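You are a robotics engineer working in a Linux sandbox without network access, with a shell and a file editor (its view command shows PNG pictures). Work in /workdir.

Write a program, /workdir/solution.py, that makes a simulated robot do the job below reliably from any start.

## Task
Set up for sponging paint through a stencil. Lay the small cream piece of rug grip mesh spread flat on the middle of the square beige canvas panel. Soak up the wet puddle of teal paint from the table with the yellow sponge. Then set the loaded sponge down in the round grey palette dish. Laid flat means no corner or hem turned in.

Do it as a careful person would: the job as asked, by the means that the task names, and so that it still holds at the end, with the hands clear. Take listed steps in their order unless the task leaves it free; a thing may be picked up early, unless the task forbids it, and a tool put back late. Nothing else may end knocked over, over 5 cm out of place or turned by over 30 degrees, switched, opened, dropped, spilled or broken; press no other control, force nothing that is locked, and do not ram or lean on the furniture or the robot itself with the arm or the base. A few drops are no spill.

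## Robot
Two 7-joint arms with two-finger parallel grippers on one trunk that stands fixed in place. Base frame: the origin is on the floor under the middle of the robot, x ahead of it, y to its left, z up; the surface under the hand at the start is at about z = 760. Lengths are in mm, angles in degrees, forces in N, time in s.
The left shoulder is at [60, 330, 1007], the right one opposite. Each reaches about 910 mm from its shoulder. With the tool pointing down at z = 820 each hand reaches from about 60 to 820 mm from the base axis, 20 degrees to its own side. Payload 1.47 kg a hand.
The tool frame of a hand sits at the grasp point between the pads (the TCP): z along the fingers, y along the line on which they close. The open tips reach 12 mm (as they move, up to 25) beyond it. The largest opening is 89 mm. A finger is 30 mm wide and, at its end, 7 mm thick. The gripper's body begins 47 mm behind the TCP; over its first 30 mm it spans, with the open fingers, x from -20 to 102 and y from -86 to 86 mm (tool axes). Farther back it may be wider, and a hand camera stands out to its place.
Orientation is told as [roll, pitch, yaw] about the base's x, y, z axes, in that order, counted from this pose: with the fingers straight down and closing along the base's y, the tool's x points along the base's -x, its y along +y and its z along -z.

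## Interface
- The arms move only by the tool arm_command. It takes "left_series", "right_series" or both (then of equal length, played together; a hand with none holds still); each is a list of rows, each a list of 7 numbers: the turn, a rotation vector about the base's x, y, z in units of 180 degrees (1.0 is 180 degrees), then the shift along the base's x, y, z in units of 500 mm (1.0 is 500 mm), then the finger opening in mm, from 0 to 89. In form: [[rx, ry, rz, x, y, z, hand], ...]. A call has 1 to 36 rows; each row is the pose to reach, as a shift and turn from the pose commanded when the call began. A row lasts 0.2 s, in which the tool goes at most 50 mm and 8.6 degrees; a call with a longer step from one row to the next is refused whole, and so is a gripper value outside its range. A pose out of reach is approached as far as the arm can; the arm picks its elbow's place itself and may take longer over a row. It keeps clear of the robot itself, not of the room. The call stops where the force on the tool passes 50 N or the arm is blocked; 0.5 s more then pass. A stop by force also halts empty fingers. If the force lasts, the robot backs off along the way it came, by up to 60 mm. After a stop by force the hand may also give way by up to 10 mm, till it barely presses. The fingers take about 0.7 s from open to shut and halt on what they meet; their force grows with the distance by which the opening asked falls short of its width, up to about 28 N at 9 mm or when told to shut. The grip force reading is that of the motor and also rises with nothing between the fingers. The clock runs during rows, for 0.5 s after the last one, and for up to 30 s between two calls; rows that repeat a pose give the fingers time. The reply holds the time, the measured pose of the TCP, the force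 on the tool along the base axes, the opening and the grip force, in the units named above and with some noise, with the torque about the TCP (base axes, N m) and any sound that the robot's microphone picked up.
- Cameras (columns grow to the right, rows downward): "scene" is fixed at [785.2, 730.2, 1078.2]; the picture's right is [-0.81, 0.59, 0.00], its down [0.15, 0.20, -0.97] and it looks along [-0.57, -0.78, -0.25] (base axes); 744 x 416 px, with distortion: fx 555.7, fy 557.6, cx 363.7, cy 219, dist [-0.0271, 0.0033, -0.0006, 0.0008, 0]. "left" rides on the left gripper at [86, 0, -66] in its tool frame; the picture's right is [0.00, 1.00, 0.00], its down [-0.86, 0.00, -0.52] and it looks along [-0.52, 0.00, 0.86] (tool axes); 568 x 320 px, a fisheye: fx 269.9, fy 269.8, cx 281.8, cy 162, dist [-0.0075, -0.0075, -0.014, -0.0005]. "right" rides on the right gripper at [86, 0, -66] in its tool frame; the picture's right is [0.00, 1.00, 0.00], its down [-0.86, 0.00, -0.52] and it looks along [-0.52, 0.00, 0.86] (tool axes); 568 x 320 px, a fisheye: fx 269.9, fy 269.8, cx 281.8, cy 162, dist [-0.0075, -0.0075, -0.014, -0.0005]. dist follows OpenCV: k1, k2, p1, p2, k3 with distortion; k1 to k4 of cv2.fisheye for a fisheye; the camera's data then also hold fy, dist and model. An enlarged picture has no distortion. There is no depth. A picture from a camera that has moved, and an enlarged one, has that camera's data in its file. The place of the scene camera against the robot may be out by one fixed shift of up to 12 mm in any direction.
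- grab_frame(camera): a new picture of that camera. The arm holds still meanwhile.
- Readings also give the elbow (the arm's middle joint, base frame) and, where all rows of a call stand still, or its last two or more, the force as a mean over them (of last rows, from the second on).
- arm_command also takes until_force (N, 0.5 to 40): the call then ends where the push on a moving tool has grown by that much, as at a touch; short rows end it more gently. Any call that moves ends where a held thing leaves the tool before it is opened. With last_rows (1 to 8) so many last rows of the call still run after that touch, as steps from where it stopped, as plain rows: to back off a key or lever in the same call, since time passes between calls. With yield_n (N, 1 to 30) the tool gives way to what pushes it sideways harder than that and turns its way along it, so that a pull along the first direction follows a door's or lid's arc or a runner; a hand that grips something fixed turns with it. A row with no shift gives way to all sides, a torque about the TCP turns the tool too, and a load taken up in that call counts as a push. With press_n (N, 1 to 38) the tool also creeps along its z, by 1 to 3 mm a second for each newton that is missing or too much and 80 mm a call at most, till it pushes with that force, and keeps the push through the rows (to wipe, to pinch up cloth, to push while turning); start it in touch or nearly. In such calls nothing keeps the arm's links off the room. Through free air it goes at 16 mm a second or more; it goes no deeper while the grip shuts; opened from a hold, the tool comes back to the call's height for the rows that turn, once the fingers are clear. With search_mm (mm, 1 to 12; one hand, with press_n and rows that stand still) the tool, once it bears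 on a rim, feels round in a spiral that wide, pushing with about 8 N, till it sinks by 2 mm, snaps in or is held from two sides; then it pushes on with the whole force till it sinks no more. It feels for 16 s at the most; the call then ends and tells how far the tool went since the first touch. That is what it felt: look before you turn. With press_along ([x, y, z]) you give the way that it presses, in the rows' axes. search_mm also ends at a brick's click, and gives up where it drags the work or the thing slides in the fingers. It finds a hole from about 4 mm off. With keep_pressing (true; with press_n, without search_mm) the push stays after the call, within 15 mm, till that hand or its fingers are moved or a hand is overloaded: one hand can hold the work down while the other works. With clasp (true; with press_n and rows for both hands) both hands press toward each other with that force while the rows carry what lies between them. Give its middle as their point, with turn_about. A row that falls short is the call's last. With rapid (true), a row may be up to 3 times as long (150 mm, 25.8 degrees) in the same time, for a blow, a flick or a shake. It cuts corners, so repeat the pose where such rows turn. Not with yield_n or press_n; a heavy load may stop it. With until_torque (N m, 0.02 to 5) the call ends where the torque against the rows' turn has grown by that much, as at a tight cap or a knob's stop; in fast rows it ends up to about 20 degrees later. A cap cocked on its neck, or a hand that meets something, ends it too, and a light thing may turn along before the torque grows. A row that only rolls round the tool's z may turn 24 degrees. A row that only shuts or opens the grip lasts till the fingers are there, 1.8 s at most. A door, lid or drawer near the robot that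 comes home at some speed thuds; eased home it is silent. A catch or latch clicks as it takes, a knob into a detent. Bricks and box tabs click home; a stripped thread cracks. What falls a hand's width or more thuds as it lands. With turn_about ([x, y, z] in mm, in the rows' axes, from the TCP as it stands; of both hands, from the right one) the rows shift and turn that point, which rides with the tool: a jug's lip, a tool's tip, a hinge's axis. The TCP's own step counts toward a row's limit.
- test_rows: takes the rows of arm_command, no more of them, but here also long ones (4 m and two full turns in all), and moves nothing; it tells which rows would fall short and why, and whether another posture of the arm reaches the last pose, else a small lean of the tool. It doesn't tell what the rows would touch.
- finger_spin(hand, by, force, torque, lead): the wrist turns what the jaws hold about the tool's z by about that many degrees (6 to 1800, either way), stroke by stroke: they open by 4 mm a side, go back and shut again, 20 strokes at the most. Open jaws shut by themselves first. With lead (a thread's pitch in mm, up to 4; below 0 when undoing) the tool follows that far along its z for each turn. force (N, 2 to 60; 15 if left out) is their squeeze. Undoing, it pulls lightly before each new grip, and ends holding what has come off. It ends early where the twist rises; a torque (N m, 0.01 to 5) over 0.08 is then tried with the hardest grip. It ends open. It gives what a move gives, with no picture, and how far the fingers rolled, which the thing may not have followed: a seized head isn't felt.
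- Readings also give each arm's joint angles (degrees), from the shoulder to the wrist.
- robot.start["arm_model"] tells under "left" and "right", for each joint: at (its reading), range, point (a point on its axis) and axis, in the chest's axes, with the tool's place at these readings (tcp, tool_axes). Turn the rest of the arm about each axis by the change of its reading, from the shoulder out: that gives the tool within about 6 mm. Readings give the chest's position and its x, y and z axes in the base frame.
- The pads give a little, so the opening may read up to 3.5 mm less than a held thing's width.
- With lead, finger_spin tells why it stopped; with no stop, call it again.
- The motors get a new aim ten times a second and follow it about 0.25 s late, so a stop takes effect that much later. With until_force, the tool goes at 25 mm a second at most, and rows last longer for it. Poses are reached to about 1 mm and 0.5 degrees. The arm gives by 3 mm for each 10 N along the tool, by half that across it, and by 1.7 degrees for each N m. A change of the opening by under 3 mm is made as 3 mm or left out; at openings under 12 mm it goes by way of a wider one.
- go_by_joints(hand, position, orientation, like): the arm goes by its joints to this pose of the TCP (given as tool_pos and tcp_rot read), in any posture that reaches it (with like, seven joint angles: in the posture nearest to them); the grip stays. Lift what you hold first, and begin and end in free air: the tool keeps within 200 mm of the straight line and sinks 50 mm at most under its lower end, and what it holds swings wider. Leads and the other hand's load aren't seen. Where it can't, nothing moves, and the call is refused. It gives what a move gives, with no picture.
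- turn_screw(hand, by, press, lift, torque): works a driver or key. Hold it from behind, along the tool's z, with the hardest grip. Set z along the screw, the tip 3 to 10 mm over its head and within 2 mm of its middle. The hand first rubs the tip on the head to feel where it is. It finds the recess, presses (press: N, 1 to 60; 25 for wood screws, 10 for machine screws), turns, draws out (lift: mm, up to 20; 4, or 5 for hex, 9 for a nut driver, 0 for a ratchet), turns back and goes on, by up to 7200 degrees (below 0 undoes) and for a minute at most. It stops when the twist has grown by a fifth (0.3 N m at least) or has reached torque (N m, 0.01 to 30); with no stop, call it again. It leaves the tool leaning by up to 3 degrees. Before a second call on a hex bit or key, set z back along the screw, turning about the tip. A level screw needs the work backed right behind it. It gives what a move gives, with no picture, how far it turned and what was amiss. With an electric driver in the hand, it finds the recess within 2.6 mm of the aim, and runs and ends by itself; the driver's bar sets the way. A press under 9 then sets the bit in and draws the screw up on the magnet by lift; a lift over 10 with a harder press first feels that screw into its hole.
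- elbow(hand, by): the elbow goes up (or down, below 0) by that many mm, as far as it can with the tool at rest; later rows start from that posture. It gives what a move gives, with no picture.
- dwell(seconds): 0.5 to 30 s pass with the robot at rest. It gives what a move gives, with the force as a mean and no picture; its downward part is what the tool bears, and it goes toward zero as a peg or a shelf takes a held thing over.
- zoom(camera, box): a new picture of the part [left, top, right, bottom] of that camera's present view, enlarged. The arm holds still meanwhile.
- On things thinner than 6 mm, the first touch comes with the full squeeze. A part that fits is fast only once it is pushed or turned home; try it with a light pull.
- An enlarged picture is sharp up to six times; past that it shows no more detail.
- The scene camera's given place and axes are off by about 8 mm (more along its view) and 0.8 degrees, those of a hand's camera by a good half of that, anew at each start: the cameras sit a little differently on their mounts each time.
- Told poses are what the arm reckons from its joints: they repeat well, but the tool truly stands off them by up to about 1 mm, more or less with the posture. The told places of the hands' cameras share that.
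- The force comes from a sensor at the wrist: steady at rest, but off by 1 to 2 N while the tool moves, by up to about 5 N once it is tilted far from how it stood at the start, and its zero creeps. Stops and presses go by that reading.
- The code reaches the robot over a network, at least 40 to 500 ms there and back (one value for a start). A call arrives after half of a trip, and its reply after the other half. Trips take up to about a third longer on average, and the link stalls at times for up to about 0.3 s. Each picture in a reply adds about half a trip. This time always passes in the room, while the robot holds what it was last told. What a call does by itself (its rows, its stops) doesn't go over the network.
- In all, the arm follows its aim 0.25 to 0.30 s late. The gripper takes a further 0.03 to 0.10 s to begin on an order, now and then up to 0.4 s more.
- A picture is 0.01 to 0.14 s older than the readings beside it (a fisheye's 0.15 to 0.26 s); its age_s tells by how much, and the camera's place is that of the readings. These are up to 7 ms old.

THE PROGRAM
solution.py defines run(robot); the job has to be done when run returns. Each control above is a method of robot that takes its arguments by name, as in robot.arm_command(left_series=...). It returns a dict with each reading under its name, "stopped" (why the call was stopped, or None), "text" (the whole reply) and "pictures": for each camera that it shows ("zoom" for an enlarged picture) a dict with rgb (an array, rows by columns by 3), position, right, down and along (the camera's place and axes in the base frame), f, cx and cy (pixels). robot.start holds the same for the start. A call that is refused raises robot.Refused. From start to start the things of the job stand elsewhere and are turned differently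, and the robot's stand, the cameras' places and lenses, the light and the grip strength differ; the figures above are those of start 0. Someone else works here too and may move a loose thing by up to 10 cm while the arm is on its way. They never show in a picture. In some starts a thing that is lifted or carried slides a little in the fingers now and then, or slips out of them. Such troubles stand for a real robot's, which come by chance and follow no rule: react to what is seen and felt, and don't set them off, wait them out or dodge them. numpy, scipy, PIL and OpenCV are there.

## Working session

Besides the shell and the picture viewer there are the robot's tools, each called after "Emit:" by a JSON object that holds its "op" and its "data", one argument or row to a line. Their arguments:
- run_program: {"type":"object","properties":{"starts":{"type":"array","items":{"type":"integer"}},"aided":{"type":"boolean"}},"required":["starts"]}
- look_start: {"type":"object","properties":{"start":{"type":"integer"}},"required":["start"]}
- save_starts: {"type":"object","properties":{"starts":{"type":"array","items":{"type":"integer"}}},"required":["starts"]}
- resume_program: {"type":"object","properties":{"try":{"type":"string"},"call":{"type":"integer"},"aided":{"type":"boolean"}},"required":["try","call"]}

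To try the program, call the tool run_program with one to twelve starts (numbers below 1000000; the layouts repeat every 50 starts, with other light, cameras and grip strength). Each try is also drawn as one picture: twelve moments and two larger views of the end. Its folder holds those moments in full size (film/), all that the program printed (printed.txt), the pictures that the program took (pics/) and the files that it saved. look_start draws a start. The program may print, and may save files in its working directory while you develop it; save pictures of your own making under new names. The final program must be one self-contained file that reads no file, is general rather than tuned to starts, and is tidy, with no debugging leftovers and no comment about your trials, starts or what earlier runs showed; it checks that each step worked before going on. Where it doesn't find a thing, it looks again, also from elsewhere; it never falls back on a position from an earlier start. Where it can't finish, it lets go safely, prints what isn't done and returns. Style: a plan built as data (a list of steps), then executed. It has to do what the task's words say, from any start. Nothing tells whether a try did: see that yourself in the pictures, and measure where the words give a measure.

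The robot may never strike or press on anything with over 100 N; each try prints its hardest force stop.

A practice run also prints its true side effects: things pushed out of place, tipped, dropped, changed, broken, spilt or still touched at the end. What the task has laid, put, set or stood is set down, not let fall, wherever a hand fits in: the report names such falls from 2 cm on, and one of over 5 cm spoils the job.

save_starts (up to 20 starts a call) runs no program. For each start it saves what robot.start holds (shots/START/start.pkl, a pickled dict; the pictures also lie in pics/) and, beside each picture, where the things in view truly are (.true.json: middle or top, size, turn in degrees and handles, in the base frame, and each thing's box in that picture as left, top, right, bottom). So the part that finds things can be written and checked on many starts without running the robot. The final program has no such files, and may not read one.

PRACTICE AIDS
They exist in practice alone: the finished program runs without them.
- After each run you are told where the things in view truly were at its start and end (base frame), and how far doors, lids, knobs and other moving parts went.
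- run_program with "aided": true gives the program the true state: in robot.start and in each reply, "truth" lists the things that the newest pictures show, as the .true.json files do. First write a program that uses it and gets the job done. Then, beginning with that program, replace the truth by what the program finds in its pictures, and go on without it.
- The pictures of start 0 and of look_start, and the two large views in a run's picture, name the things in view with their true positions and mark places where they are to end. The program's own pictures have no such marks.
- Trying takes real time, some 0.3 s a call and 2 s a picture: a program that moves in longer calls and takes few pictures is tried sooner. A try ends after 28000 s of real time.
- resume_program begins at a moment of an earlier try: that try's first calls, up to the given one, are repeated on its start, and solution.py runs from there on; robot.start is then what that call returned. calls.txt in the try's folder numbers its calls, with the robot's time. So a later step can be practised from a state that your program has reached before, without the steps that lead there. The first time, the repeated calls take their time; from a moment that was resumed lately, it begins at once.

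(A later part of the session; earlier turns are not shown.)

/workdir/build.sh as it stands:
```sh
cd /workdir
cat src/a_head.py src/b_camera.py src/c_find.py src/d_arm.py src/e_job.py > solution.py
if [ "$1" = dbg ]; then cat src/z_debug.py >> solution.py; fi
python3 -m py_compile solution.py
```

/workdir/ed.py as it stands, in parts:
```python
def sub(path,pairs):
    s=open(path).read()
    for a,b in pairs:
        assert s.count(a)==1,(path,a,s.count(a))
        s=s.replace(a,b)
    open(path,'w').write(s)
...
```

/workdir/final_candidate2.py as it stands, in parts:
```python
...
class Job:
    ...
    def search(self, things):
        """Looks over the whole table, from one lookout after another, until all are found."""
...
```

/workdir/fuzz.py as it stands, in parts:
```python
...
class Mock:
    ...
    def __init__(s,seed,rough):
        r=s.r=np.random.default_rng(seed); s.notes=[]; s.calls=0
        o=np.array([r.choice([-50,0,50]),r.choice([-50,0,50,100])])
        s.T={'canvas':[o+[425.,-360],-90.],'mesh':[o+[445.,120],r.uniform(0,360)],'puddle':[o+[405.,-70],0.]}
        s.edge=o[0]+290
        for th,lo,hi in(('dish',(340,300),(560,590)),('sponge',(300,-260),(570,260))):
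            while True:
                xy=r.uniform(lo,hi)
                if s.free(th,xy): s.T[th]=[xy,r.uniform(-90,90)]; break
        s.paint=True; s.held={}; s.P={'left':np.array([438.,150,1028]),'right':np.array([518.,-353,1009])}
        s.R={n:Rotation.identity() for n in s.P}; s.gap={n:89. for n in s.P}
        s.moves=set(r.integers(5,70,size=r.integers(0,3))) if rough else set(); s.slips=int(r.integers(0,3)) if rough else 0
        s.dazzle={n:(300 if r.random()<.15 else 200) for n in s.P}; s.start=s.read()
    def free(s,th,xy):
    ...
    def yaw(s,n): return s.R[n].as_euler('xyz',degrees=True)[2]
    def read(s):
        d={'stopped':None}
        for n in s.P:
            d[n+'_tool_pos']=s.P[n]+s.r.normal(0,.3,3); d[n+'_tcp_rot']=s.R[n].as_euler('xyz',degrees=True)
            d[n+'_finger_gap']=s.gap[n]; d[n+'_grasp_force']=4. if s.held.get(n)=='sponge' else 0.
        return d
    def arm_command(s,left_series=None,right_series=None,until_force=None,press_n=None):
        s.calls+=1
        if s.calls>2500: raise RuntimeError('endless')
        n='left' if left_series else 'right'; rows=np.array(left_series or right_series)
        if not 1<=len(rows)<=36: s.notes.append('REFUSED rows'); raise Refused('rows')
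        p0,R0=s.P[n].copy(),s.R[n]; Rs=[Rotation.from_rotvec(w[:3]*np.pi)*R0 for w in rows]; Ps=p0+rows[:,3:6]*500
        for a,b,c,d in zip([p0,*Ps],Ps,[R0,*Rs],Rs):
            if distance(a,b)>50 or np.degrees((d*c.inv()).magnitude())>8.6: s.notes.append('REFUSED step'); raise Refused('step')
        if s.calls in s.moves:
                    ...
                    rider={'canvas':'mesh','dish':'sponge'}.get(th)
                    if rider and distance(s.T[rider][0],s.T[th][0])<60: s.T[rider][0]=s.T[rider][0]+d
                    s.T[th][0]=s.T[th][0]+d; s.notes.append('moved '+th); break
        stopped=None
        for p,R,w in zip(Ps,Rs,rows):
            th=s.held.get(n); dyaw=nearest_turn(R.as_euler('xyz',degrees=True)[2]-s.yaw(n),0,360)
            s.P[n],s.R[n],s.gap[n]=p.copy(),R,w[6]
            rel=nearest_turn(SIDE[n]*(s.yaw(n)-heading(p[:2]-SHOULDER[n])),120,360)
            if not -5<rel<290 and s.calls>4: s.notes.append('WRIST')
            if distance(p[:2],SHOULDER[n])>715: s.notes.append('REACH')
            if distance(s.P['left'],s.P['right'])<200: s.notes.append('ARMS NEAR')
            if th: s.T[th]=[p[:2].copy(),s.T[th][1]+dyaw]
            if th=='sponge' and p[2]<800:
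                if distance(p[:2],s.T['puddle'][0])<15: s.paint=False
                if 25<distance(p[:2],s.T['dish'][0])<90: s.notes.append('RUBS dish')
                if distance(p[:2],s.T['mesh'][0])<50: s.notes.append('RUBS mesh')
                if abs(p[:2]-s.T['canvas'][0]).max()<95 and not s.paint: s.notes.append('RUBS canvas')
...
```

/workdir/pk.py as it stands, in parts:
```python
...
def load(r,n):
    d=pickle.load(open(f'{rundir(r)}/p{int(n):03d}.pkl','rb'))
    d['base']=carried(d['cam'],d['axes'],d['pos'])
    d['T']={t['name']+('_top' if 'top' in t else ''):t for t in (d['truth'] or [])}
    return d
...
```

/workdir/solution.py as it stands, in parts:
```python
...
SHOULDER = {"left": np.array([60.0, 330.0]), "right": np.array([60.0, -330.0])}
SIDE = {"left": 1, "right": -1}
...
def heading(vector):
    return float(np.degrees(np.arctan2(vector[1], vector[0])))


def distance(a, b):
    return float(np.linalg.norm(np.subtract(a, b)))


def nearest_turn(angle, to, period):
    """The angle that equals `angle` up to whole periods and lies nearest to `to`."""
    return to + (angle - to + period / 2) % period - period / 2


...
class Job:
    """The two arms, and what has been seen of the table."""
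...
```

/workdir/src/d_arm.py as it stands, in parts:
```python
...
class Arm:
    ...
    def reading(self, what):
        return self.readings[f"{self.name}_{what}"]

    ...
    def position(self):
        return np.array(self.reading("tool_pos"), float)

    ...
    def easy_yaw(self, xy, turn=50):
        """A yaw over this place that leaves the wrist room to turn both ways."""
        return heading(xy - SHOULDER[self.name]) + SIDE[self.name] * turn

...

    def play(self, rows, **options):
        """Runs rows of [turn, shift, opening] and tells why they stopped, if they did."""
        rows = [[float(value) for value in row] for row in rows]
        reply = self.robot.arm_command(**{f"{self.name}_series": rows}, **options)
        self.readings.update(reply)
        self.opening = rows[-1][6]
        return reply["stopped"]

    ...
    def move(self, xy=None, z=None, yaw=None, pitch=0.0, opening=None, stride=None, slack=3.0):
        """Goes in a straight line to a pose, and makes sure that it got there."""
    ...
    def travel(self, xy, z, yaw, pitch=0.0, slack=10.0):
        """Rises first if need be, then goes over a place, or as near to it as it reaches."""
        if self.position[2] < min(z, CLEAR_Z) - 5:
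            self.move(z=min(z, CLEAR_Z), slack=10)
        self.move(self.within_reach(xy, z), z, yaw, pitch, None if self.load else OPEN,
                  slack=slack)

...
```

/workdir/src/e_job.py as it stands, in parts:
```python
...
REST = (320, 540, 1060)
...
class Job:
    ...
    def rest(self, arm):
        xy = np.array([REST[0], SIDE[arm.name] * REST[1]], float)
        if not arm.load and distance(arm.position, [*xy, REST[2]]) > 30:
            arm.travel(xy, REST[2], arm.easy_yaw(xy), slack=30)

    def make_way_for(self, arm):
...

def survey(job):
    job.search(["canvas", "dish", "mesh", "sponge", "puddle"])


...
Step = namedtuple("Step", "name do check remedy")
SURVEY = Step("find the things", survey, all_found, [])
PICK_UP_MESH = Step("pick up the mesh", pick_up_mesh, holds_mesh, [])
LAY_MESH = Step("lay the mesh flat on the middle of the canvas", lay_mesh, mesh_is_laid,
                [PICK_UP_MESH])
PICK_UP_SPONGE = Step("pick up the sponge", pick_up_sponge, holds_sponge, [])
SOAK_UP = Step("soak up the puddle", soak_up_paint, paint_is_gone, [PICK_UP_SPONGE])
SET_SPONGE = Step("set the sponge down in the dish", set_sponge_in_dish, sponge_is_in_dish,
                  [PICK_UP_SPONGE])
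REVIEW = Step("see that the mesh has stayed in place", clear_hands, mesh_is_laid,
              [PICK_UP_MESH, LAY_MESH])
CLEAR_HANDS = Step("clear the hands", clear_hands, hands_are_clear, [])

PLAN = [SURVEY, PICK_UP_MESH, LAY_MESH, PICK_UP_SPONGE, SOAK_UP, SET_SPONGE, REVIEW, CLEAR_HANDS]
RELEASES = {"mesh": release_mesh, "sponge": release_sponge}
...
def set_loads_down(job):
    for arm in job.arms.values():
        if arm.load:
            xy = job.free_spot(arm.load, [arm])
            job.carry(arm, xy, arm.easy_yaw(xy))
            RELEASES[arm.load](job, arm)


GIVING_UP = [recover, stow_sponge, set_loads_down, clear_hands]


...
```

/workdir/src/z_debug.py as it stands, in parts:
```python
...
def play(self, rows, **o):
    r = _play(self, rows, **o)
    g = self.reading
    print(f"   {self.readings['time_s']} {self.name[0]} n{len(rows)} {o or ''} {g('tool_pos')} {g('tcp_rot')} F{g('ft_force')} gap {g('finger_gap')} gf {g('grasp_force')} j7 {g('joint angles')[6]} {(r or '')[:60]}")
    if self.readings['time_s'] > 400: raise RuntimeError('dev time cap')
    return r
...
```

View /workdir/v/t.png

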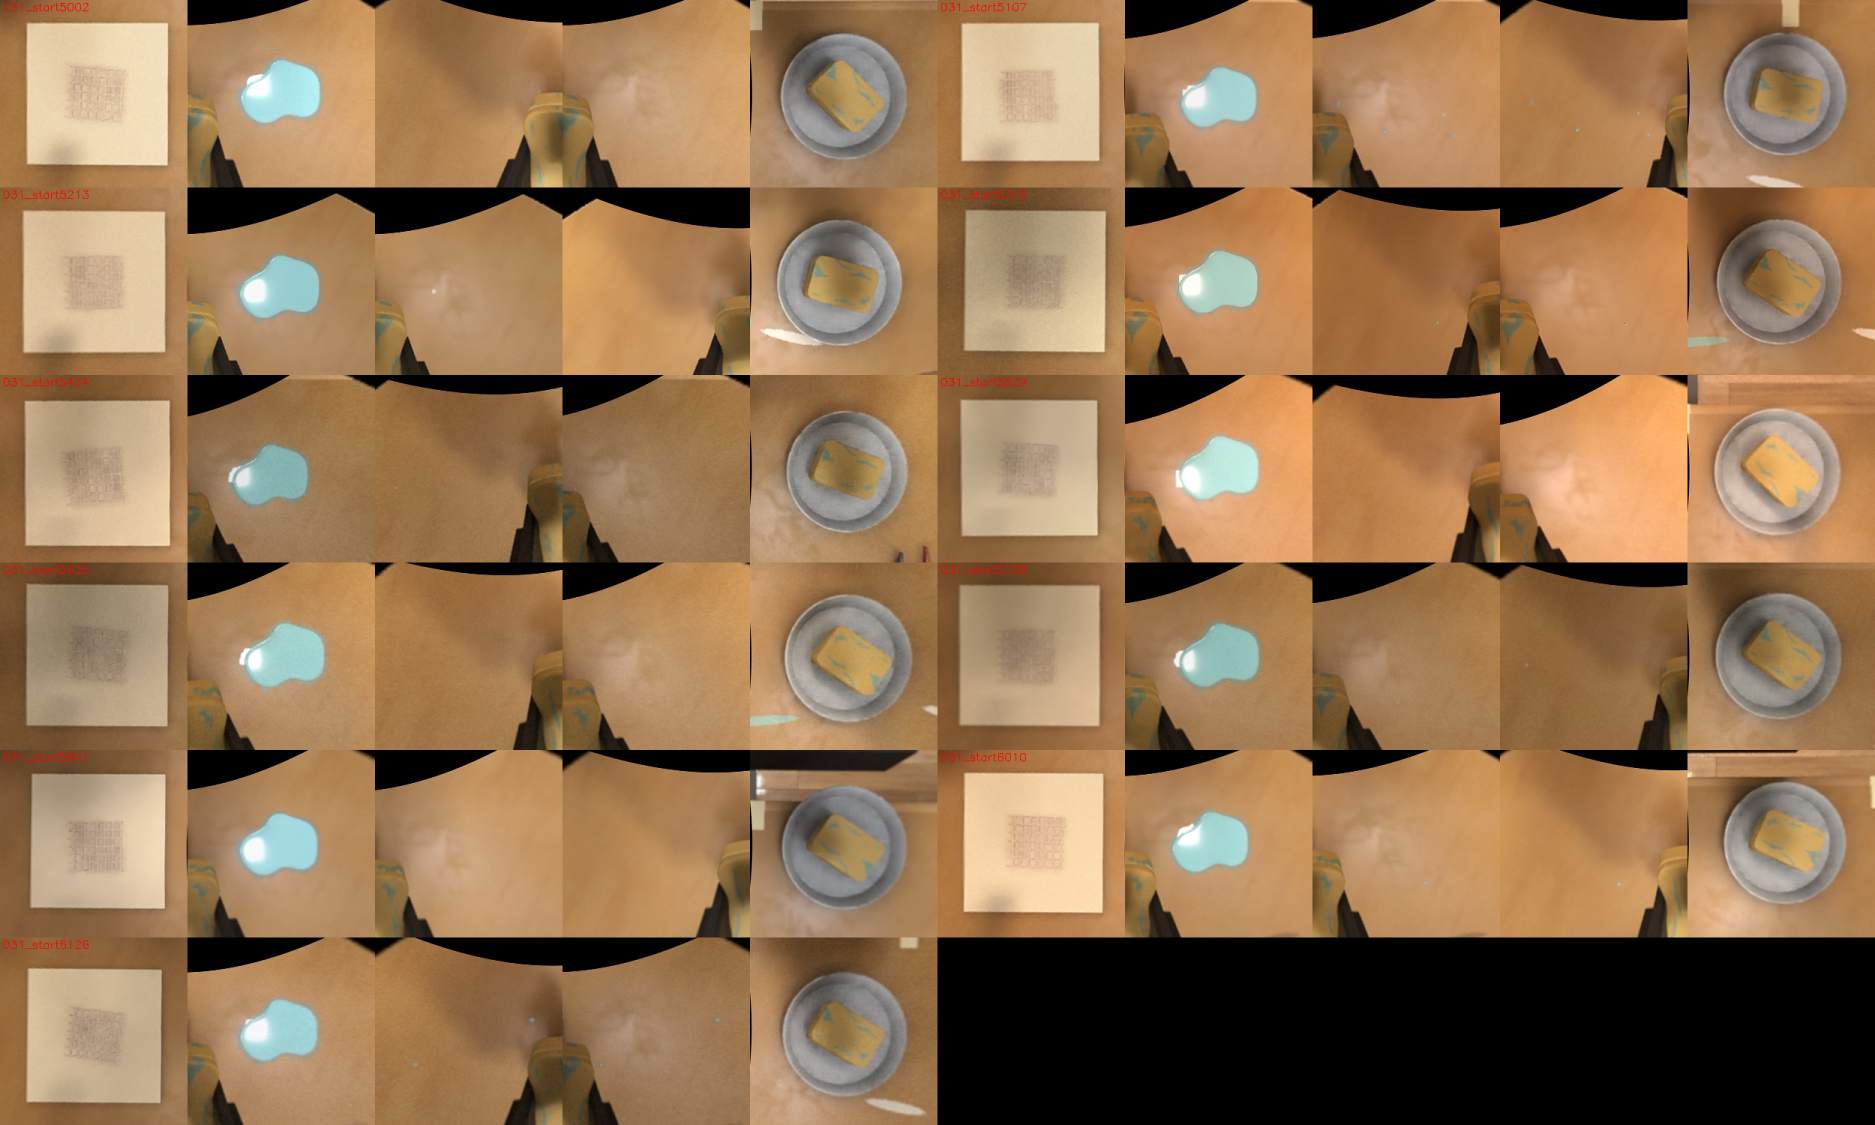

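```bash
cd /workdir && cat > kin.py <<'E'
import pickle,numpy as np
from scipy.spatial.transform import Rotation as R
np.set_printoptions(precision=1,suppress=True,linewidth=150)
for n in (5945,2006,0):
    s=pickle.load(open(f'shots/{n}/start.pkl','rb'))
    for a in('left','right'): print(n,a,s[a+'_joint angles'],s[a+'_tool_pos'],s[a+'_elbow'])
import pprint; pprint.pprint(s['arm_model'],width=160)
E
python3 kin.py
```

```text
5945 left [-51.7, -31.5, 43.2, 128.9, 21.6, 76.1, 161.6] [426.6, 321.0, 1018.6] [13.9, 213.1, 1277.2]
5945 right [28.1, -0.8, 5.1, 105.5, 0.1, 75.2, -146.8] [457.5, -69.2, 1041.6] [100.0, -303.1, 1301.0]
2006 left [39.6, -13.5, -13.8, 121.2, -3.4, 72.0, -152.8] [434.1, 160.8, 1024.7] [54.1, 352.1, 1303.9]
2006 right [-57.7, 38.9, 83.5, 93.4, -39.0, 83.3, -150.5] [597.1, -296.4, 1004.5] [205.0, -460.9, 1231.1]
0 left [48.9, -12.6, -21.3, 119.2, -4.8, 72.6, -150.5] [438.0, 150.6, 1028.1] [64.2, 355.1, 1303.9]
0 right [96.5, -48.2, -73.5, 110.4, -45.7, 88.0, -147.5] [518.0, -353.1, 1009.1] [133.0, -531.0, 1213.9]
{'left': {'at': [48.9, -12.58, -21.29, 119.16, -4.77, 72.64, -150.49],
          'axis': [[0.0, 0.0, -1.0],
                   [0.7535, 0.6574, 0.0],
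                   [0.1432, -0.1641, -0.976],
                   [0.4691, 0.8796, -0.0791],
                   [-0.8308, 0.4698, 0.2984],
                   [0.4923, 0.8704, 0.0002],
                   [0.0, -0.0002, 1.0]],
          'point': [[60.0, 330.0, 0.0],
                    [60.0, 330.0, 0.0],
                    [18.1, 378.1, 286.0],
                    [63.8, 354.6, 296.6],
                    [371.6, 188.0, 268.1],
                    [371.6, 188.0, 268.1],
                    [437.7, 150.6, 171.1]],
          'range': [[-175.0, 175.0], [-116.0, 118.0], [-175.0, 175.0], [-3.0, 181.0], [-175.0, 175.0], [-95.0, 178.0], [-175.0, 175.0]],
          'slides': [False, False, False, False, False, False, False],
          'tcp': [437.7, 150.6, 21.3],
          'tool_axes': [[-1.0, -0.0003, 0.0], [-0.0003, 1.0, 0.0002], [0.0, 0.0002, -1.0]]},
 'right': {'at': [96.47, -48.17, -73.51, 110.43, -45.71, 88.01, -147.5],
           'axis': [[0.0, 0.0, 1.0],
                    [-0.9936, -0.1127, 0.0],
                    [0.084, -0.7404, 0.667],
                    [-0.3541, 0.6034, 0.7145],
                    [0.8435, 0.536, -0.0346],
                    [-0.5363, 0.844, -0.0013],
                    [0.0008, -0.001, -1.0]],
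           'point': [[60.0, -330.0, 0.0],
                     [60.0, -330.0, 0.0],
                     [84.6, -546.9, 195.4],
                     [133.5, -531.4, 206.5],
                     [453.7, -393.6, 248.8],
                     [453.7, -393.6, 248.8],
                     [517.9, -352.9, 151.8]],
           'range': [[-175.0, 175.0], [-116.0, 118.0], [-175.0, 175.0], [-3.0, 181.0], [-175.0, 175.0], [-95.0, 178.0], [-175.0, 175.0]],
           'slides': [False, False, False, False, False, False, False],
           'tcp': [518.0, -353.0, 2.0],
           'tool_axes': [[-1.0, 0.0011, -0.0008], [0.0011, 1.0, -0.001], [0.0008, -0.001, -1.0]]}}
```

```bash
cd /workdir && cp -r src src_v4 && python3 - <<'E'
from ed import *
sub('src/d_arm.py',[
('''    def play(self, rows, **options):''','''    def plain_posture(self, xy, yaw):
        """Rough joint angles for a pose, with the elbow on top and room for the wrist to turn."""
        outward, side = heading(xy - SHOULDER[self.name]), SIDE[self.name]
        return [-side * outward, 0.0, 0.0, 110.0, 0.0, 75.0, float(side * (yaw - outward) - 180)]

    @property
    def wound_up(self):
        """Whether the wrist stands a whole turn from its plain posture, at its range's far end."""
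        plain = self.plain_posture(self.position[:2], self.yaw)
        return self.reading("joint angles")[6] - plain[6] > 180

    def unwind(self, xy, z, yaw):
        """Rises, and goes by the joints to a pose in its plain posture."""
        self.move(z=z, slack=30)
        self.readings.update(self.robot.go_by_joints(
            hand=self.name, position=[*map(float, xy), z], orientation=[0.0, 0.0, yaw],
            like=self.plain_posture(xy, yaw)))

    def play(self, rows, **options):'''),
])
sub('src/e_job.py',[
('''        xy = np.array([REST[0], SIDE[arm.name] * REST[1]], float)
        if not arm.load and distance(arm.position, [*xy, REST[2]]) > 30:
            arm.travel(xy, REST[2], arm.easy_yaw(xy), slack=30)
''','''        if arm.load:
            return
        xy = np.array([REST[0], SIDE[arm.name] * REST[1]], float)
        if arm.wound_up:
            arm.unwind(xy, REST[2], arm.easy_yaw(xy))
        if distance(arm.position, [*xy, REST[2]]) > 30:
            arm.travel(xy, REST[2], arm.easy_yaw(xy), slack=30)
'''),
('''def survey(job):''','''def free_wrists(job):
    if not wrists_are_free(job):
        for arm in sorted(job.arms.values(), key=lambda arm: arm.wound_up):
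            job.rest(arm)


def wrists_are_free(job):
    return not any(arm.wound_up for arm in job.arms.values())


def survey(job):'''),
('''SURVEY = Step(''','''FREE_WRISTS = Step("give the wrists room to turn", free_wrists, wrists_are_free, [])
SURVEY = Step('''),
('''PLAN = [SURVEY, PICK_UP_MESH, LAY_MESH, PICK_UP_SPONGE, SOAK_UP, SET_SPONGE, REVIEW, CLEAR_HANDS]''',
'''PLAN = [FREE_WRISTS, SURVEY, PICK_UP_MESH, LAY_MESH, PICK_UP_SPONGE, SOAK_UP, SET_SPONGE, REVIEW,
        CLEAR_HANDS]'''),
])
sub('fuzz.py',[
("""            d[n+'_finger_gap']=s.gap[n];""","""            rel=nearest_turn(SIDE[n]*(s.yaw(n)-heading(s.P[n][:2]-SHOULDER[n])),120,360)
            d[n+'_joint angles']=[0]*6+[rel-170+330*s.wound[n]]
            d[n+'_finger_gap']=s.gap[n];"""),
("""        s.dazzle=""","""        s.wound={n:r.random()<.1 for n in s.P}
        s.dazzle="""),
("""    def arm_command(s,""","""    def go_by_joints(s,hand,position,orientation,like):
        json.dumps([position,orientation,like]); s.wound[hand]=False
        s.P[hand]=np.array(position,float); s.R[hand]=Rotation.from_euler('xyz',orientation,degrees=True); return s.read()
    def arm_command(s,"""),
("""            if not -5<rel<290 and s.calls>4""","""            if (s.wound[n] and rel>30) or not -5<rel<290 and s.calls>6"""),
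])
sub('src/z_debug.py',[("j7 {g('joint angles')[6]}","j {g('joint angles')} el {g('elbow')}")])
E
sh build.sh && python3 lint.py; awk 'length>100' solution.py; python3 fuzz.py 300; sh build.sh dbg
```

```text
def __init__
def __init__
def __init__
rough 0 ok 292 of 300
  8 ('paint', 'sponge off', 'said not done') [38, 40, 139, 147] [] [('mesh', 48), ('the check failed', 8)]
rough 1 ok 291 of 300
  8 ('paint', 'sponge off', 'said not done') [9, 75, 139, 168] [] [('mesh', 48), ('the check failed', 7), ('the mesh is not in the right hand', 3)]
  1 ('paint', 'mesh off', 'sponge off', 'said not done') [250] ['slip mesh', 'slip mesh'] [('mesh', 6), ('the mesh is not in the right hand', 2)]
```

Emit:
{"op": "run_program", "data": {
  "starts": [5945,2006]
}}

```text
start 5945: the program ran to its end; ended at 185 s after 100 calls; force stops 0; side effects: none; picture: runs/034_start5945/film.png
truly, at the start (base frame, mm): rug grip mesh middle [445.0, 220.0, 761.0], its own corners [[422.0, 253.0, 761.0], [411.0, 198.0, 761.0], [472.0, 186.0, 761.0], [484.0, 241.0, 761.0]], 100% lying open; canvas face top [425.0, -260.0, 764.0], turned -90.0 degrees; sponge middle [382.0, -55.0, 774.0]; palette top [357.0, 591.0, 764.0], turned 48.0 degrees; canvas panel middle [425.0, -260.0, 762.0], turned -90.0 degrees; brayer roller middle [600.0, -265.0, 775.0], turned to 0.3 degrees (shut 0.0, open 360.0); palette middle [357.0, 591.0, 769.0], turned 48.0 degrees; brayer middle [595.0, -331.0, 771.0], turned 86.0 degrees; gear stamp middle [715.0, -255.0, 773.0], turned -86.0 degrees; craft mat middle [753.0, 110.0, 760.0], its own corners [[550.0, 362.0, 760.0], [550.0, -142.0, 760.0], [956.0, -142.0, 760.0], [956.0, 362.0, 760.0]], 100% lying open; journal page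 middle [749.0, 118.0, 761.0], its own corners [[620.0, 209.0, 761.0], [631.0, 27.0, 761.0], [873.0, 37.0, 761.0], [870.0, 219.0, 761.0]], 100% lying open
truly, at the end (base frame, mm): rug grip mesh middle [429.0, -261.0, 765.0], its own corners [[456.0, -232.0, 765.0], [401.0, -233.0, 765.0], [402.0, -295.0, 765.0], [458.0, -294.0, 765.0]], 100% lying open; canvas face top [425.0, -260.0, 764.0], turned -90.0 degrees; sponge middle [358.0, 589.0, 778.0]; palette top [357.0, 591.0, 764.0], turned 48.0 degrees; palette middle [357.0, 591.0, 769.0], turned 48.0 degrees; canvas panel middle [425.0, -260.0, 762.0], turned -90.0 degrees; brayer middle [595.0, -331.0, 771.0], turned 86.0 degrees
truly, parts that move: brayer roller turns from 0 (shut) to 360 (open) degrees: 0.3 at the start, 0.3 to 0.3 on the way, 0.3 at the end; white paint flip lid turns from 0 (shut) to 160 (open) degrees: -0 at the start, -0 to -0 on the way, -0 at the end; teal paint flip lid turns from 0 (shut) to 160 (open) degrees: -0 at the start, -0 to -0 on the way, -0 at the end; sepia ink pad lid turns from 0 (shut) to 170 (open) degrees: -0 at the start, -0 to -0 on the way, -0 at the end

start 2006: the program ran to its end; ended at 152 s after 97 calls; force stops 0; side effects: none; picture: runs/034_start2006/film.png
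truly, at the start (base frame, mm): rug grip mesh middle [495.0, 170.0, 761.0], its own corners [[472.0, 203.0, 761.0], [461.0, 148.0, 761.0], [522.0, 136.0, 761.0], [533.0, 191.0, 761.0]], 100% lying open; canvas face top [475.0, -310.0, 764.0], turned -90.0 degrees; sponge middle [414.0, -175.0, 774.0]; palette top [493.0, 560.0, 764.0], turned 39.0 degrees; brayer roller middle [650.0, -315.0, 775.0], turned to 0.3 degrees (shut 0.0, open 360.0); brayer middle [645.0, -381.0, 771.0], turned 86.0 degrees; canvas panel middle [475.0, -310.0, 762.0], turned -90.0 degrees; gear stamp middle [765.0, -305.0, 773.0], turned -86.0 degrees; clock stamp middle [760.0, -380.0, 773.0], turned -97.0 degrees; sepia ink pad lid middle [874.0, -335.0, 776.0], turned to -0.0 degrees (shut 0.0, open 170.0); sepia ink pad middle [877.0, -335.0, 767.0], turned -90.0 degrees; teal paint flip lid middle [922.0, -96.0, 855.0], turned to -0.0 degrees (shut 0.0, open 160.0); bottle cap middle [923.0, -96.0, 846.0], turned -23.0 degrees; plywood tag middle [895.0, -465.0, 761.0], turned -93.0 degrees; white paint flip lid middle [931.0, -63.0, 855.0], turned to -0.0 degrees (shut 0.0, open 160.0); paint bottle middle [923.0, -95.0, 805.0], turned -23.0 degrees
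truly, at the end (base frame, mm): rug grip mesh middle [476.0, -311.0, 765.0], its own corners [[503.0, -282.0, 765.0], [447.0, -284.0, 765.0], [450.0, -346.0, 765.0], [505.0, -344.0, 765.0]], 100% lying open; canvas face top [475.0, -310.0, 764.0], turned -90.0 degrees; sponge middle [493.0, 556.0, 778.0]; palette top [493.0, 560.0, 764.0], turned 39.0 degrees; palette middle [493.0, 560.0, 769.0], turned 39.0 degrees; canvas panel middle [475.0, -310.0, 762.0], turned -90.0 degrees
truly, parts that move: brayer roller turns from 0 (shut) to 360 (open) degrees: 0.3 at the start, 0.3 to 0.3 on the way, 0.3 at the end; sepia ink pad lid turns from 0 (shut) to 170 (open) degrees: -0 at the start, -0 to -0 on the way, -0 at the end; teal paint flip lid turns from 0 (shut) to 160 (open) degrees: -0 at the start, -0 to -0 on the way, -0 at the end; white paint flip lid turns from 0 (shut) to 160 (open) degrees: -0 at the start, -0 to -0 on the way, -0 at the end
```

```bash
cd /workdir && for s in 5945 2006; do echo == $s; cat runs/034_start$s/printed.txt | head; head -14 runs/034_start$s/calls.txt; grep -v -e SPOT -e PIC -e HOLDS runs/034_start$s/log.txt | head -14 | cut -c1-250; done; python3 - <<'E'
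import re,json,numpy as np
for s in(5945,2006):
  for a in 'lr':
    J=[json.loads(m.group(1)) for l in open(f'/workdir/runs/034_start{s}/log.txt') if re.match(r'\s+[\d.]+ '+a+' n',l) for m in [re.search(r' j (\[.*?\])',l)]]
    J=np.array(J); print(s,a,J[1:].min(0),J[1:].max(0))
E
```

```text
== 5945
1 3.0 s arm_command
2 4.1 s arm_command
3 10.6 s go_by_joints
4 13.7 s arm_command
5 13.8 s grab_frame
6 17.1 s arm_command
7 17.2 s grab_frame
8 22.4 s arm_command
9 25.7 s arm_command
10 25.8 s grab_frame
11 27.7 s arm_command
12 27.8 s grab_frame
13 29.6 s arm_command
14 31.4 s arm_command
   3.0 r n12  [319.7, -540.7, 1060.3] [0.2, 0.0, -89.0] F[-0.3, 0.0, -0.1] gap 88.8 gf 0.0 j [-6.7, -31.9, -24.6, 128.0, -12.7, 81.6, -117.1] el [-55.8, -338.0, 1281.1] 
   4.1 l n1  [426.7, 321.1, 1060.4] [0.1, -0.1, 0.1] F[0.1, -0.1, -0.2] gap 88.8 gf 0.2 j [-51.9, -31.5, 41.0, 122.5, 20.2, 82.7, 162.0] el [14.0, 215.0, 1278.0] 
done: give the wrists room to turn
   13.7 r n12  [375.5, -230.0, 1085.2] [-0.1, 9.0, -2.4] F[0.3, -0.2, -0.1] gap 88.8 gf 0.0 j [26.8, -21.4, -8.9, 117.1, -0.1, 92.5, -158.9] el [10.9, -363.9, 1298.9] 
   17.1 l n12  [374.7, 229.2, 1084.6] [0.4, 9.0, 2.2] F[0.1, 0.1, -0.4] gap 88.8 gf 0.1 j [-3.1, -22.0, 15.1, 117.1, 7.2, 93.1, -167.5] el [-1.9, 313.0, 1298.1] 
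done: find the things
   22.4 l n12  [320.5, 541.1, 1060.1] [-0.4, 0.2, 89.1] F[0.1, 0.1, 0.0] gap 88.8 gf 0.0 j [-35.8, -28.2, -2.8, 128.2, -0.9, 79.8, -128.9] el [-16.0, 277.9, 1290.1] 
   25.7 r n12  [443.6, 218.9, 910.5] [-0.1, 0.1, -11.2] F[-0.6, -0.1, 0.5] gap 88.8 gf 0.0 j [49.7, 45.2, 9.4, 61.1, -6.9, 74.4, -110.6] el [212.1, -138.1, 1177.2] 
   27.7 r n3  [445.5, 219.3, 821.4] [-0.2, -0.2, -10.7] F[-0.5, 0.0, -0.3] gap 88.8 gf 0.0 j [49.1, 49.7, 9.5, 68.2, -8.4, 62.9, -110.2] el [222.0, -130.3, 1156.9] 
   29.6 r n3  [445.3, 219.3, 798.0] [0.3, 0.2, -11.3] F[-0.2, -0.1, -0.2] gap 25.9 gf 0.1 j [48.7, 51.0, 9.6, 70.0, -8.4, 59.4, -109.6] el [225.0, -129.1, 1150.9] 
   31.4 r n10 {'until_force': 2.0} [445.3, 218.9, 787.2] [-0.1, -0.1, -11.3] F[-0.3, -0.1, 0.9] gap 25.9 gf 0.0 j [48.9, 52.1, 9.5, 69.7, -8.8, 58.9, -109.3] el [225.8, -125.9, 1145.9] stopped in row 6 (right hand): the force on the tool changed
   33.9 r n7 {'press_n': 5} [445.9, 219.9, 787.0] [0.1, 0.0, -10.9] F[-0.8, -1.5, 5.4] gap 11.2 gf 0.4 j [48.8, 52.4, 9.7, 69.4, -8.9, 58.9, -109.8] el [226.8, -125.8, 1145.0] 
   35.6 r n5  [445.3, 219.1, 833.7] [0.0, 0.2, -10.9] F[-0.1, -0.3, -0.1] gap 11.2 gf 0.0 j [48.4, 48.8, 10.5, 67.9, -8.6, 64.2, -110.0] el [221.9, -134.1, 1160.9] 
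   36.5 r n1  [445.5, 220.4, 836.4] [0.0, 0.2, -10.9] F[0.1, 0.1, 0.0] gap 11.2 gf 0.2 j [48.5, 48.9, 10.5, 67.1, -8.6, 64.8, -110.0] el [222.1, -133.0, 1160.9] 
== 2006
1 1.2 s arm_command
2 1.3 s grab_frame
3 3.3 s arm_command
4 3.4 s grab_frame
5 8.6 s arm_command
6 12.2 s arm_command
7 12.3 s grab_frame
8 14.1 s arm_command
9 14.2 s grab_frame
10 16.7 s arm_command
11 18.6 s arm_command
12 21.0 s arm_command
13 22.6 s arm_command
14 23.4 s arm_command
done: give the wrists room to turn
   1.2 l n3  [374.9, 230.3, 1084.7] [0.0, 8.9, 2.3] F[-0.2, -0.4, -0.3] gap 88.7 gf 0.1 j [36.7, -22.5, -16.8, 117.4, -2.8, 92.4, -156.1] el [16.0, 381.9, 1297.0] 
   3.3 r n6  [375.3, -229.8, 1085.2] [-0.2, 8.6, -2.3] F[0.2, -0.4, -0.1] gap 88.7 gf 0.1 j [-92.3, 40.8, 131.0, 116.0, -23.3, 99.0, -132.1] el [93.0, -497.0, 1251.0] 
done: find the things
   8.6 l n12  [319.6, 540.1, 1059.7] [0.0, 0.2, 88.9] F[0.2, -0.7, 0.0] gap 88.7 gf 0.0 j [2.3, -34.2, -30.8, 127.6, -16.7, 83.1, -113.0] el [-66.1, 362.1, 1275.1] 
   12.2 r n11  [491.5, 172.0, 910.9] [0.3, 0.0, -11.2] F[0.1, 0.0, -0.3] gap 88.7 gf 0.0 j [-102.3, -53.1, 127.3, 63.9, 40.3, 80.0, -137.6] el [155.0, -91.0, 1158.0] 
   14.1 r n3  [494.2, 168.8, 821.7] [0.1, 0.1, -11.7] F[0.2, 0.0, -0.2] gap 88.7 gf 0.0 j [-101.3, -58.5, 129.5, 70.5, 44.4, 70.3, -140.2] el [151.9, -75.8, 1132.2] 
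   16.7 r n3  [494.0, 169.8, 796.7] [-0.3, -0.3, -12.2] F[0.0, -0.1, -0.1] gap 26.0 gf 0.1 j [-101.4, -60.8, 130.3, 70.7, 45.4, 68.2, -139.9] el [153.0, -70.9, 1120.9] 
   18.6 r n10 {'until_force': 2.0} [494.4, 169.1, 786.6] [0.1, 0.0, -12.2] F[0.3, 0.2, 0.4] gap 26.0 gf 0.1 j [-101.5, -61.3, 130.8, 71.3, 46.3, 67.1, -140.5] el [154.2, -69.8, 1118.1] stopped in row 6 (right hand): the force on the tool changed
   21.0 r n7 {'press_n': 5} [495.6, 170.5, 786.6] [0.1, 0.1, -12.1] F[-0.1, -0.6, 5.1] gap 12.1 gf 0.4 j [-101.9, -61.6, 130.9, 70.6, 46.3, 67.3, -140.5] el [154.9, -70.0, 1116.0] 
   22.6 r n5  [495.1, 168.9, 834.0] [0.0, 0.2, -12.2] F[0.2, 0.0, -0.3] gap 11.5 gf 0.4 j [-101.4, -57.9, 128.7, 69.5, 44.3, 72.0, -139.6] el [152.8, -78.0, 1135.1] 
   23.4 r n1  [494.7, 170.9, 836.2] [-0.1, -0.5, -12.2] F[0.1, -0.2, -0.5] gap 11.5 gf 0.6 j [-101.0, -58.1, 128.4, 69.2, 43.9, 72.0, -139.0] el [151.0, -76.9, 1134.0] 
done: pick up the mesh
   25.4 r n6  [549.2, 49.7, 837.2] [0.1, 0.2, -51.6] F[-0.2, 0.1, -0.4] gap 11.5 gf 0.8 j [-101.3, -54.5, 119.7, 84.8, 49.2, 69.6, -117.1] el [154.1, -90.0, 1156.0] 
5945 l [-153.5  -38.5   -2.8  110.7  -32.9   31.2 -167.5] [ -3.1  46.1 138.5 147.   44.5  93.1 -28.2]
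5945 r [   6.9  -36.1  -34.1   61.1  -19.4   32.6 -158.9] [ 49.7  52.4  10.5 148.5   1.2  92.5 -77.2]
2006 l [ -38.4  -34.2  -30.8   82.7  -24.1   36.  -134.2] [ 40.9  40.6  38.4 132.5   0.   83.1 -42.2]
2006 r [-102.3  -61.6   34.3   63.9   19.7   51.2 -150.7] [ -83.4  -36.3  130.9  136.2   52.7   84.4 -117.1]
```

View /workdir/runs/034_start5945/film.png

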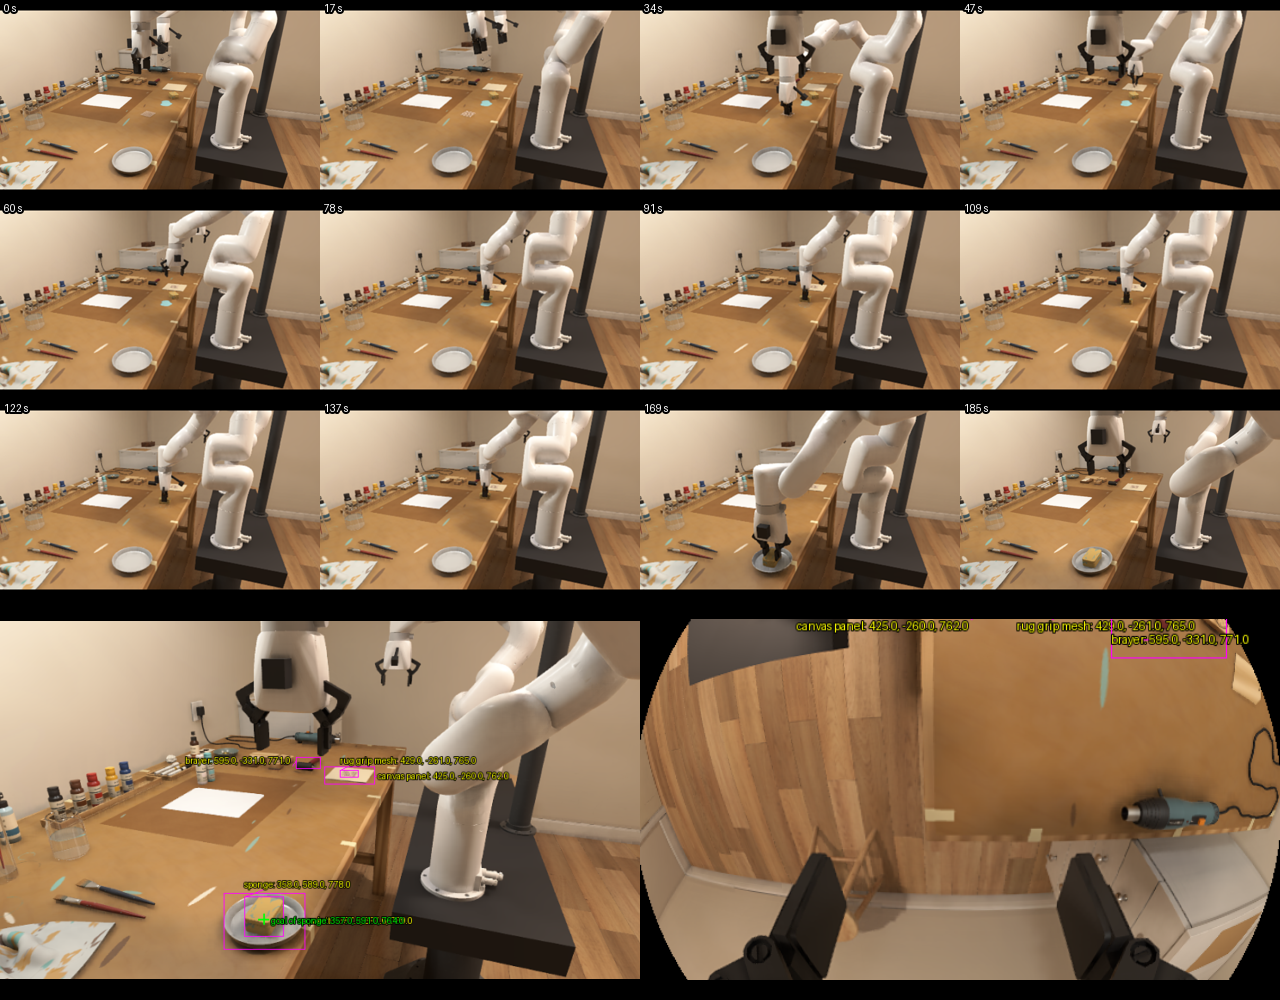

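```bash
cd /workdir && grep -E '^ +[0-9.]+ l n|^done' runs/034_start5945/log.txt | sed -E 's/F\[[^]]*\] gap [0-9.]+ gf [0-9.-]+//' | cut -c1-190
```

```text
   4.1 l n1  [426.7, 321.1, 1060.4] [0.1, -0.1, 0.1]  j [-51.9, -31.5, 41.0, 122.5, 20.2, 82.7, 162.0] el [14.0, 215.0, 1278.0] 
done: give the wrists room to turn
   17.1 l n12  [374.7, 229.2, 1084.6] [0.4, 9.0, 2.2]  j [-3.1, -22.0, 15.1, 117.1, 7.2, 93.1, -167.5] el [-1.9, 313.0, 1298.1] 
done: find the things
   22.4 l n12  [320.5, 541.1, 1060.1] [-0.4, 0.2, 89.1]  j [-35.8, -28.2, -2.8, 128.2, -0.9, 79.8, -128.9] el [-16.0, 277.9, 1290.1] 
done: pick up the mesh
done: lay the mesh flat on the middle of the canvas
   60.2 l n15  [382.1, -53.7, 909.8] [0.0, 0.0, 124.0]  j [-63.5, -28.2, 105.2, 113.8, 31.1, 62.0, -28.2] el [38.0, 173.0, 1258.9] 
   61.7 l n2  [383.6, -53.1, 838.2] [0.0, -0.2, 125.9]  j [-70.4, -34.5, 114.1, 117.3, 39.4, 54.5, -31.6] el [43.0, 140.9, 1236.0] 
   63.3 l n3  [384.0, -53.2, 838.1] [0.1, 0.3, 125.9]  j [-70.2, -34.2, 114.1, 117.7, 39.7, 53.8, -31.9] el [43.2, 142.0, 1237.3] 
   64.8 l n4  [384.4, -52.6, 797.2] [0.0, -0.2, 125.9]  j [-74.3, -38.5, 119.6, 117.9, 44.5, 50.5, -34.6] el [49.1, 122.9, 1219.9] 
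   67.0 l n4  [384.3, -52.6, 798.1] [0.0, -0.1, 125.9]  j [-74.2, -38.4, 119.4, 117.9, 44.4, 50.6, -34.6] el [49.0, 123.0, 1220.8] 
   68.3 l n3  [384.4, -52.9, 831.3] [0.0, -0.1, 125.9]  j [-70.9, -35.4, 114.8, 117.4, 40.6, 53.9, -32.3] el [44.2, 137.0, 1233.0] 
done: pick up the sponge
   72.4 l n16  [441.5, -45.4, 831.7] [-0.2, 0.2, 10.2]  j [-97.9, -28.4, 138.5, 110.8, 24.7, 49.8, -142.1] el [117.9, 162.0, 1246.0] 
   75.1 l n9  [405.0, 151.7, 831.7] [0.1, 0.2, 10.4]  j [-89.8, 4.6, 116.7, 144.2, -6.5, 38.2, -137.5] el [107.0, 330.0, 1301.0] 
   77.0 l n5  [397.9, 48.5, 831.3] [-0.1, -0.3, 10.6]  j [-89.5, -10.1, 129.3, 133.8, 11.9, 40.1, -138.3] el [100.0, 245.0, 1289.9] 
   78.2 l n3  [398.2, 48.7, 811.4] [-0.1, -0.3, 10.6]  j [-91.2, -13.8, 131.3, 134.3, 17.0, 37.4, -142.0] el [101.8, 227.0, 1282.9] 
   80.3 l n10 {'until_force': 1.5} [398.4, 48.6, 798.9] [0.3, 0.3, 10.6]  j [-92.6, -16.5, 132.9, 133.7, 20.3, 37.0, -144.4] el [104.0, 214.9, 1278.0] stopped in row 7 (left hand): the force
   82.0 l n5  [398.5, 48.6, 799.2] [0.3, 0.3, 10.6]  j [-92.6, -16.4, 132.8, 133.7, 20.2, 37.0, -144.4] el [104.0, 214.9, 1278.0] 
   83.9 l n6  [393.0, 9.9, 797.4] [-0.1, 0.1, 10.6]  j [-91.5, -20.4, 135.3, 129.2, 23.4, 38.4, -142.5] el [101.0, 193.9, 1269.0] 
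   86.8 l n11  [379.4, 82.5, 796.7] [-0.3, 0.1, 10.6]  j [-87.6, -9.6, 126.5, 142.2, 15.0, 32.7, -142.8] el [98.9, 248.2, 1291.0] 
   88.3 l n4  [402.2, 88.2, 797.3] [0.3, -0.2, 10.6]  j [-91.0, -13.4, 127.5, 138.7, 18.3, 34.5, -147.4] el [102.9, 232.2, 1285.0] 
   91.2 l n11  [416.8, 13.1, 796.7] [0.3, -0.3, 10.7]  j [-94.5, -23.5, 135.7, 125.6, 24.9, 39.9, -145.3] el [109.1, 182.0, 1261.1] 
   92.5 l n3  [427.2, -0.6, 796.9] [-0.1, 0.1, 10.6]  j [-96.6, -26.1, 137.2, 121.6, 27.0, 41.8, -146.4] el [114.0, 172.1, 1253.2] 
   96.4 l n16  [407.5, 104.5, 796.7] [-0.4, 0.1, 10.7]  j [-94.3, -11.8, 128.3, 140.0, 17.5, 33.6, -149.4] el [108.1, 241.0, 1287.1] 
   97.7 l n3  [389.3, 101.8, 797.2] [0.1, 0.1, 10.7]  j [-90.3, -8.9, 126.2, 142.7, 13.2, 32.8, -144.3] el [102.9, 253.9, 1292.0] 
   101.6 l n16  [406.6, -4.2, 797.5] [0.3, 0.1, 10.6]  j [-94.1, -23.8, 137.3, 124.4, 24.7, 40.7, -143.0] el [106.1, 178.9, 1259.9] 
   102.9 l n3  [388.4, -9.0, 797.1] [-0.3, -0.1, 10.6]  j [-91.0, -21.8, 136.6, 127.2, 24.2, 38.8, -140.8] el [99.0, 186.1, 1265.1] 
   106.8 l n16  [368.1, 96.9, 797.0] [-0.2, 0.0, 10.5]  j [-84.8, -5.3, 122.8, 146.1, 8.9, 31.2, -139.0] el [99.0, 271.2, 1296.0] 
   109.3 l n9  [397.3, 51.2, 795.9] [0.2, 0.1, 10.7]  j [-91.8, -16.8, 132.1, 134.4, 21.2, 36.3, -145.2] el [102.9, 213.1, 1277.1] 
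   110.7 l n4  [398.4, 49.8, 831.8] [-0.1, 0.0, 10.6]  j [-87.3, -10.7, 126.7, 133.6, 13.3, 40.6, -139.6] el [97.8, 242.9, 1289.1] 
   112.6 l n5  [404.8, 151.5, 831.7] [0.4, -0.3, 10.6]  j [-88.5, 5.0, 115.7, 144.4, -8.0, 38.0, -135.8] el [106.8, 331.0, 1300.9] 
   115.2 l n8  [441.5, -45.2, 831.6] [-0.4, 0.0, 10.0]  j [-95.2, -29.4, 135.4, 111.1, 27.1, 50.0, -144.0] el [112.9, 158.0, 1244.0] 
   116.9 l n4  [408.7, 48.6, 832.3] [0.0, 0.1, 9.9]  j [-86.1, -13.8, 124.5, 131.5, 17.3, 41.9, -143.9] el [96.0, 228.0, 1284.1] 
   118.2 l n3  [409.5, 49.5, 810.9] [0.3, 0.2, 10.1]  j [-88.6, -17.7, 127.3, 131.6, 22.1, 39.9, -147.2] el [99.0, 209.2, 1275.9] 
   120.2 l n10 {'until_force': 1.5} [409.1, 49.7, 799.6] [0.1, 0.1, 10.0]  j [-91.4, -18.8, 130.4, 132.1, 23.4, 38.0, -148.3] el [102.9, 204.2, 1273.1] stopped in row 7 (left hand): the forc
   121.9 l n5  [409.2, 49.6, 799.8] [0.1, 0.1, 10.0]  j [-91.4, -18.8, 130.4, 132.1, 23.4, 38.0, -148.2] el [102.9, 204.2, 1273.1] 
   124.9 l n11  [413.2, -21.1, 797.9] [-0.1, 0.0, 10.1]  j [-92.2, -27.5, 135.3, 120.6, 28.6, 42.7, -145.2] el [102.9, 163.1, 1250.1] 
   129.6 l n20  [389.1, 115.1, 797.1] [-0.4, 0.0, 10.0]  j [-85.9, -7.8, 120.2, 144.6, 13.3, 31.8, -146.8] el [100.9, 260.7, 1294.1] 
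   131.0 l n3  [405.0, 119.4, 797.7] [0.3, -0.3, 10.1]  j [-88.6, -11.0, 121.5, 142.0, 16.5, 33.3, -150.4] el [102.8, 246.1, 1288.8] 
   135.6 l n20  [429.0, -18.0, 797.7] [0.4, 0.1, 10.1]  j [-94.5, -29.4, 135.6, 118.0, 29.3, 44.4, -146.9] el [110.2, 157.2, 1244.1] 
   136.9 l n3  [431.4, -33.9, 797.8] [-0.1, 0.0, 10.1]  j [-94.9, -31.2, 136.5, 115.2, 30.2, 45.2, -146.2] el [112.2, 149.2, 1237.8] 
   142.6 l n25  [402.3, 133.5, 797.1] [-0.3, 0.0, 10.1]  j [-88.4, -8.6, 119.5, 144.1, 14.5, 32.3, -150.9] el [104.3, 260.0, 1293.0] 
   143.9 l n3  [386.5, 132.5, 797.8] [-0.1, 0.0, 10.1]  j [-84.3, -4.4, 116.3, 147.0, 7.8, 31.2, -144.6] el [102.1, 279.9, 1297.0] 
   149.6 l n25  [416.3, -36.5, 797.9] [0.2, 0.0, 10.1]  j [-92.2, -30.0, 135.6, 117.1, 29.7, 44.7, -144.6] el [104.0, 153.0, 1241.9] 
   152.8 l n13  [409.1, 48.4, 797.8] [0.0, 0.1, 10.1]  j [-90.6, -19.5, 129.9, 131.9, 24.7, 38.0, -149.0] el [101.9, 201.1, 1272.0] 
   154.3 l n4  [408.3, 48.8, 831.1] [0.1, 0.1, 10.0]  j [-85.7, -14.1, 124.2, 131.5, 17.5, 42.0, -143.9] el [95.9, 227.1, 1284.1] 
   155.9 l n4  [442.6, -45.2, 831.8] [0.1, -0.4, 10.6]  j [-94.3, -30.0, 134.4, 110.7, 27.1, 50.4, -143.2] el [111.1, 155.0, 1241.9] 
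   158.7 l n9  [405.1, 151.5, 832.3] [0.0, 0.1, 10.2]  j [-87.0, 5.3, 114.0, 144.2, -7.7, 38.2, -136.8] el [108.1, 333.1, 1301.2] 
done: soak up the puddle
   163.1 l n18  [355.3, 587.3, 831.5] [-0.4, -0.1, 91.1]  j [-136.0, 20.2, 93.9, 142.7, -30.4, 42.5, -107.5] el [26.1, 436.0, 1283.1] 
   164.0 l n1  [354.5, 585.8, 832.6] [0.0, 0.0, 91.1]  j [-136.1, 20.2, 94.4, 142.6, -30.2, 43.2, -107.4] el [26.0, 434.9, 1283.0] 
   165.5 l n3  [356.8, 590.1, 832.6] [0.0, 0.0, 91.1]  j [-134.0, 20.0, 92.2, 141.7, -29.9, 43.2, -107.8] el [29.9, 437.0, 1283.0] 
   166.6 l n2  [356.9, 590.2, 814.8] [0.0, 0.0, 91.1]  j [-127.0, 19.4, 84.3, 142.3, -31.0, 40.0, -107.2] el [40.0, 442.9, 1281.8] 
   168.6 l n10 {'until_force': 1.5} [357.8, 589.6, 803.5] [0.0, 0.0, 91.0]  j [-121.8, 20.0, 78.7, 142.4, -32.8, 38.3, -105.9] el [46.0, 450.1, 1279.0] stopped in row 7 (left hand): the forc
   170.9 l n4  [357.2, 590.6, 803.3] [0.1, 0.0, 91.0]  j [-121.8, 20.0, 78.6, 142.3, -32.9, 38.3, -106.0] el [45.9, 451.1, 1279.0] 
   172.4 l n4  [357.3, 589.9, 854.1] [0.0, 0.0, 91.0]  j [-140.7, 21.7, 100.1, 140.5, -29.7, 47.5, -107.7] el [14.9, 433.0, 1283.1] 
   173.2 l n1  [357.1, 590.2, 870.3] [0.0, -0.1, 91.0]  j [-144.0, 23.8, 104.6, 139.4, -30.3, 51.0, -107.0] el [3.9, 433.9, 1280.2] 
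   174.7 l n1  [356.9, 590.4, 909.8] [0.0, 0.5, 90.0]  j [-149.1, 27.5, 112.3, 136.0, -29.4, 59.0, -108.0] el [-15.8, 432.1, 1276.2] 
done: set the sponge down in the dish
   176.8 l n4  [320.4, 539.9, 1060.0] [-0.1, -0.3, 88.9]  j [-153.5, 46.1, 136.0, 126.3, -30.3, 90.3, -98.7] el [-89.0, 445.0, 1236.9] 
done: see that the mesh has stayed in place
done: clear the hands
```

```bash
cd /workdir && sh build.sh dbg && cat >> solution.py <<'E'

_run2 = run
def run(robot):
    r = robot.go_by_joints(hand="right", position=[426, -321, 1018], orientation=[0, 0, 0], like=[-52, -32, 43, 129, 22, 76, 162])
    print("wound:", r["right_joint angles"], r["right_elbow"])
    _init = Job.__init__
    def init(self, robot):
        _init(self, robot); self.arms["right"].readings.update(r)
    Job.__init__ = init
    _run2(robot)
E
python3 -m py_compile solution.py
```

```text
(no output)
```

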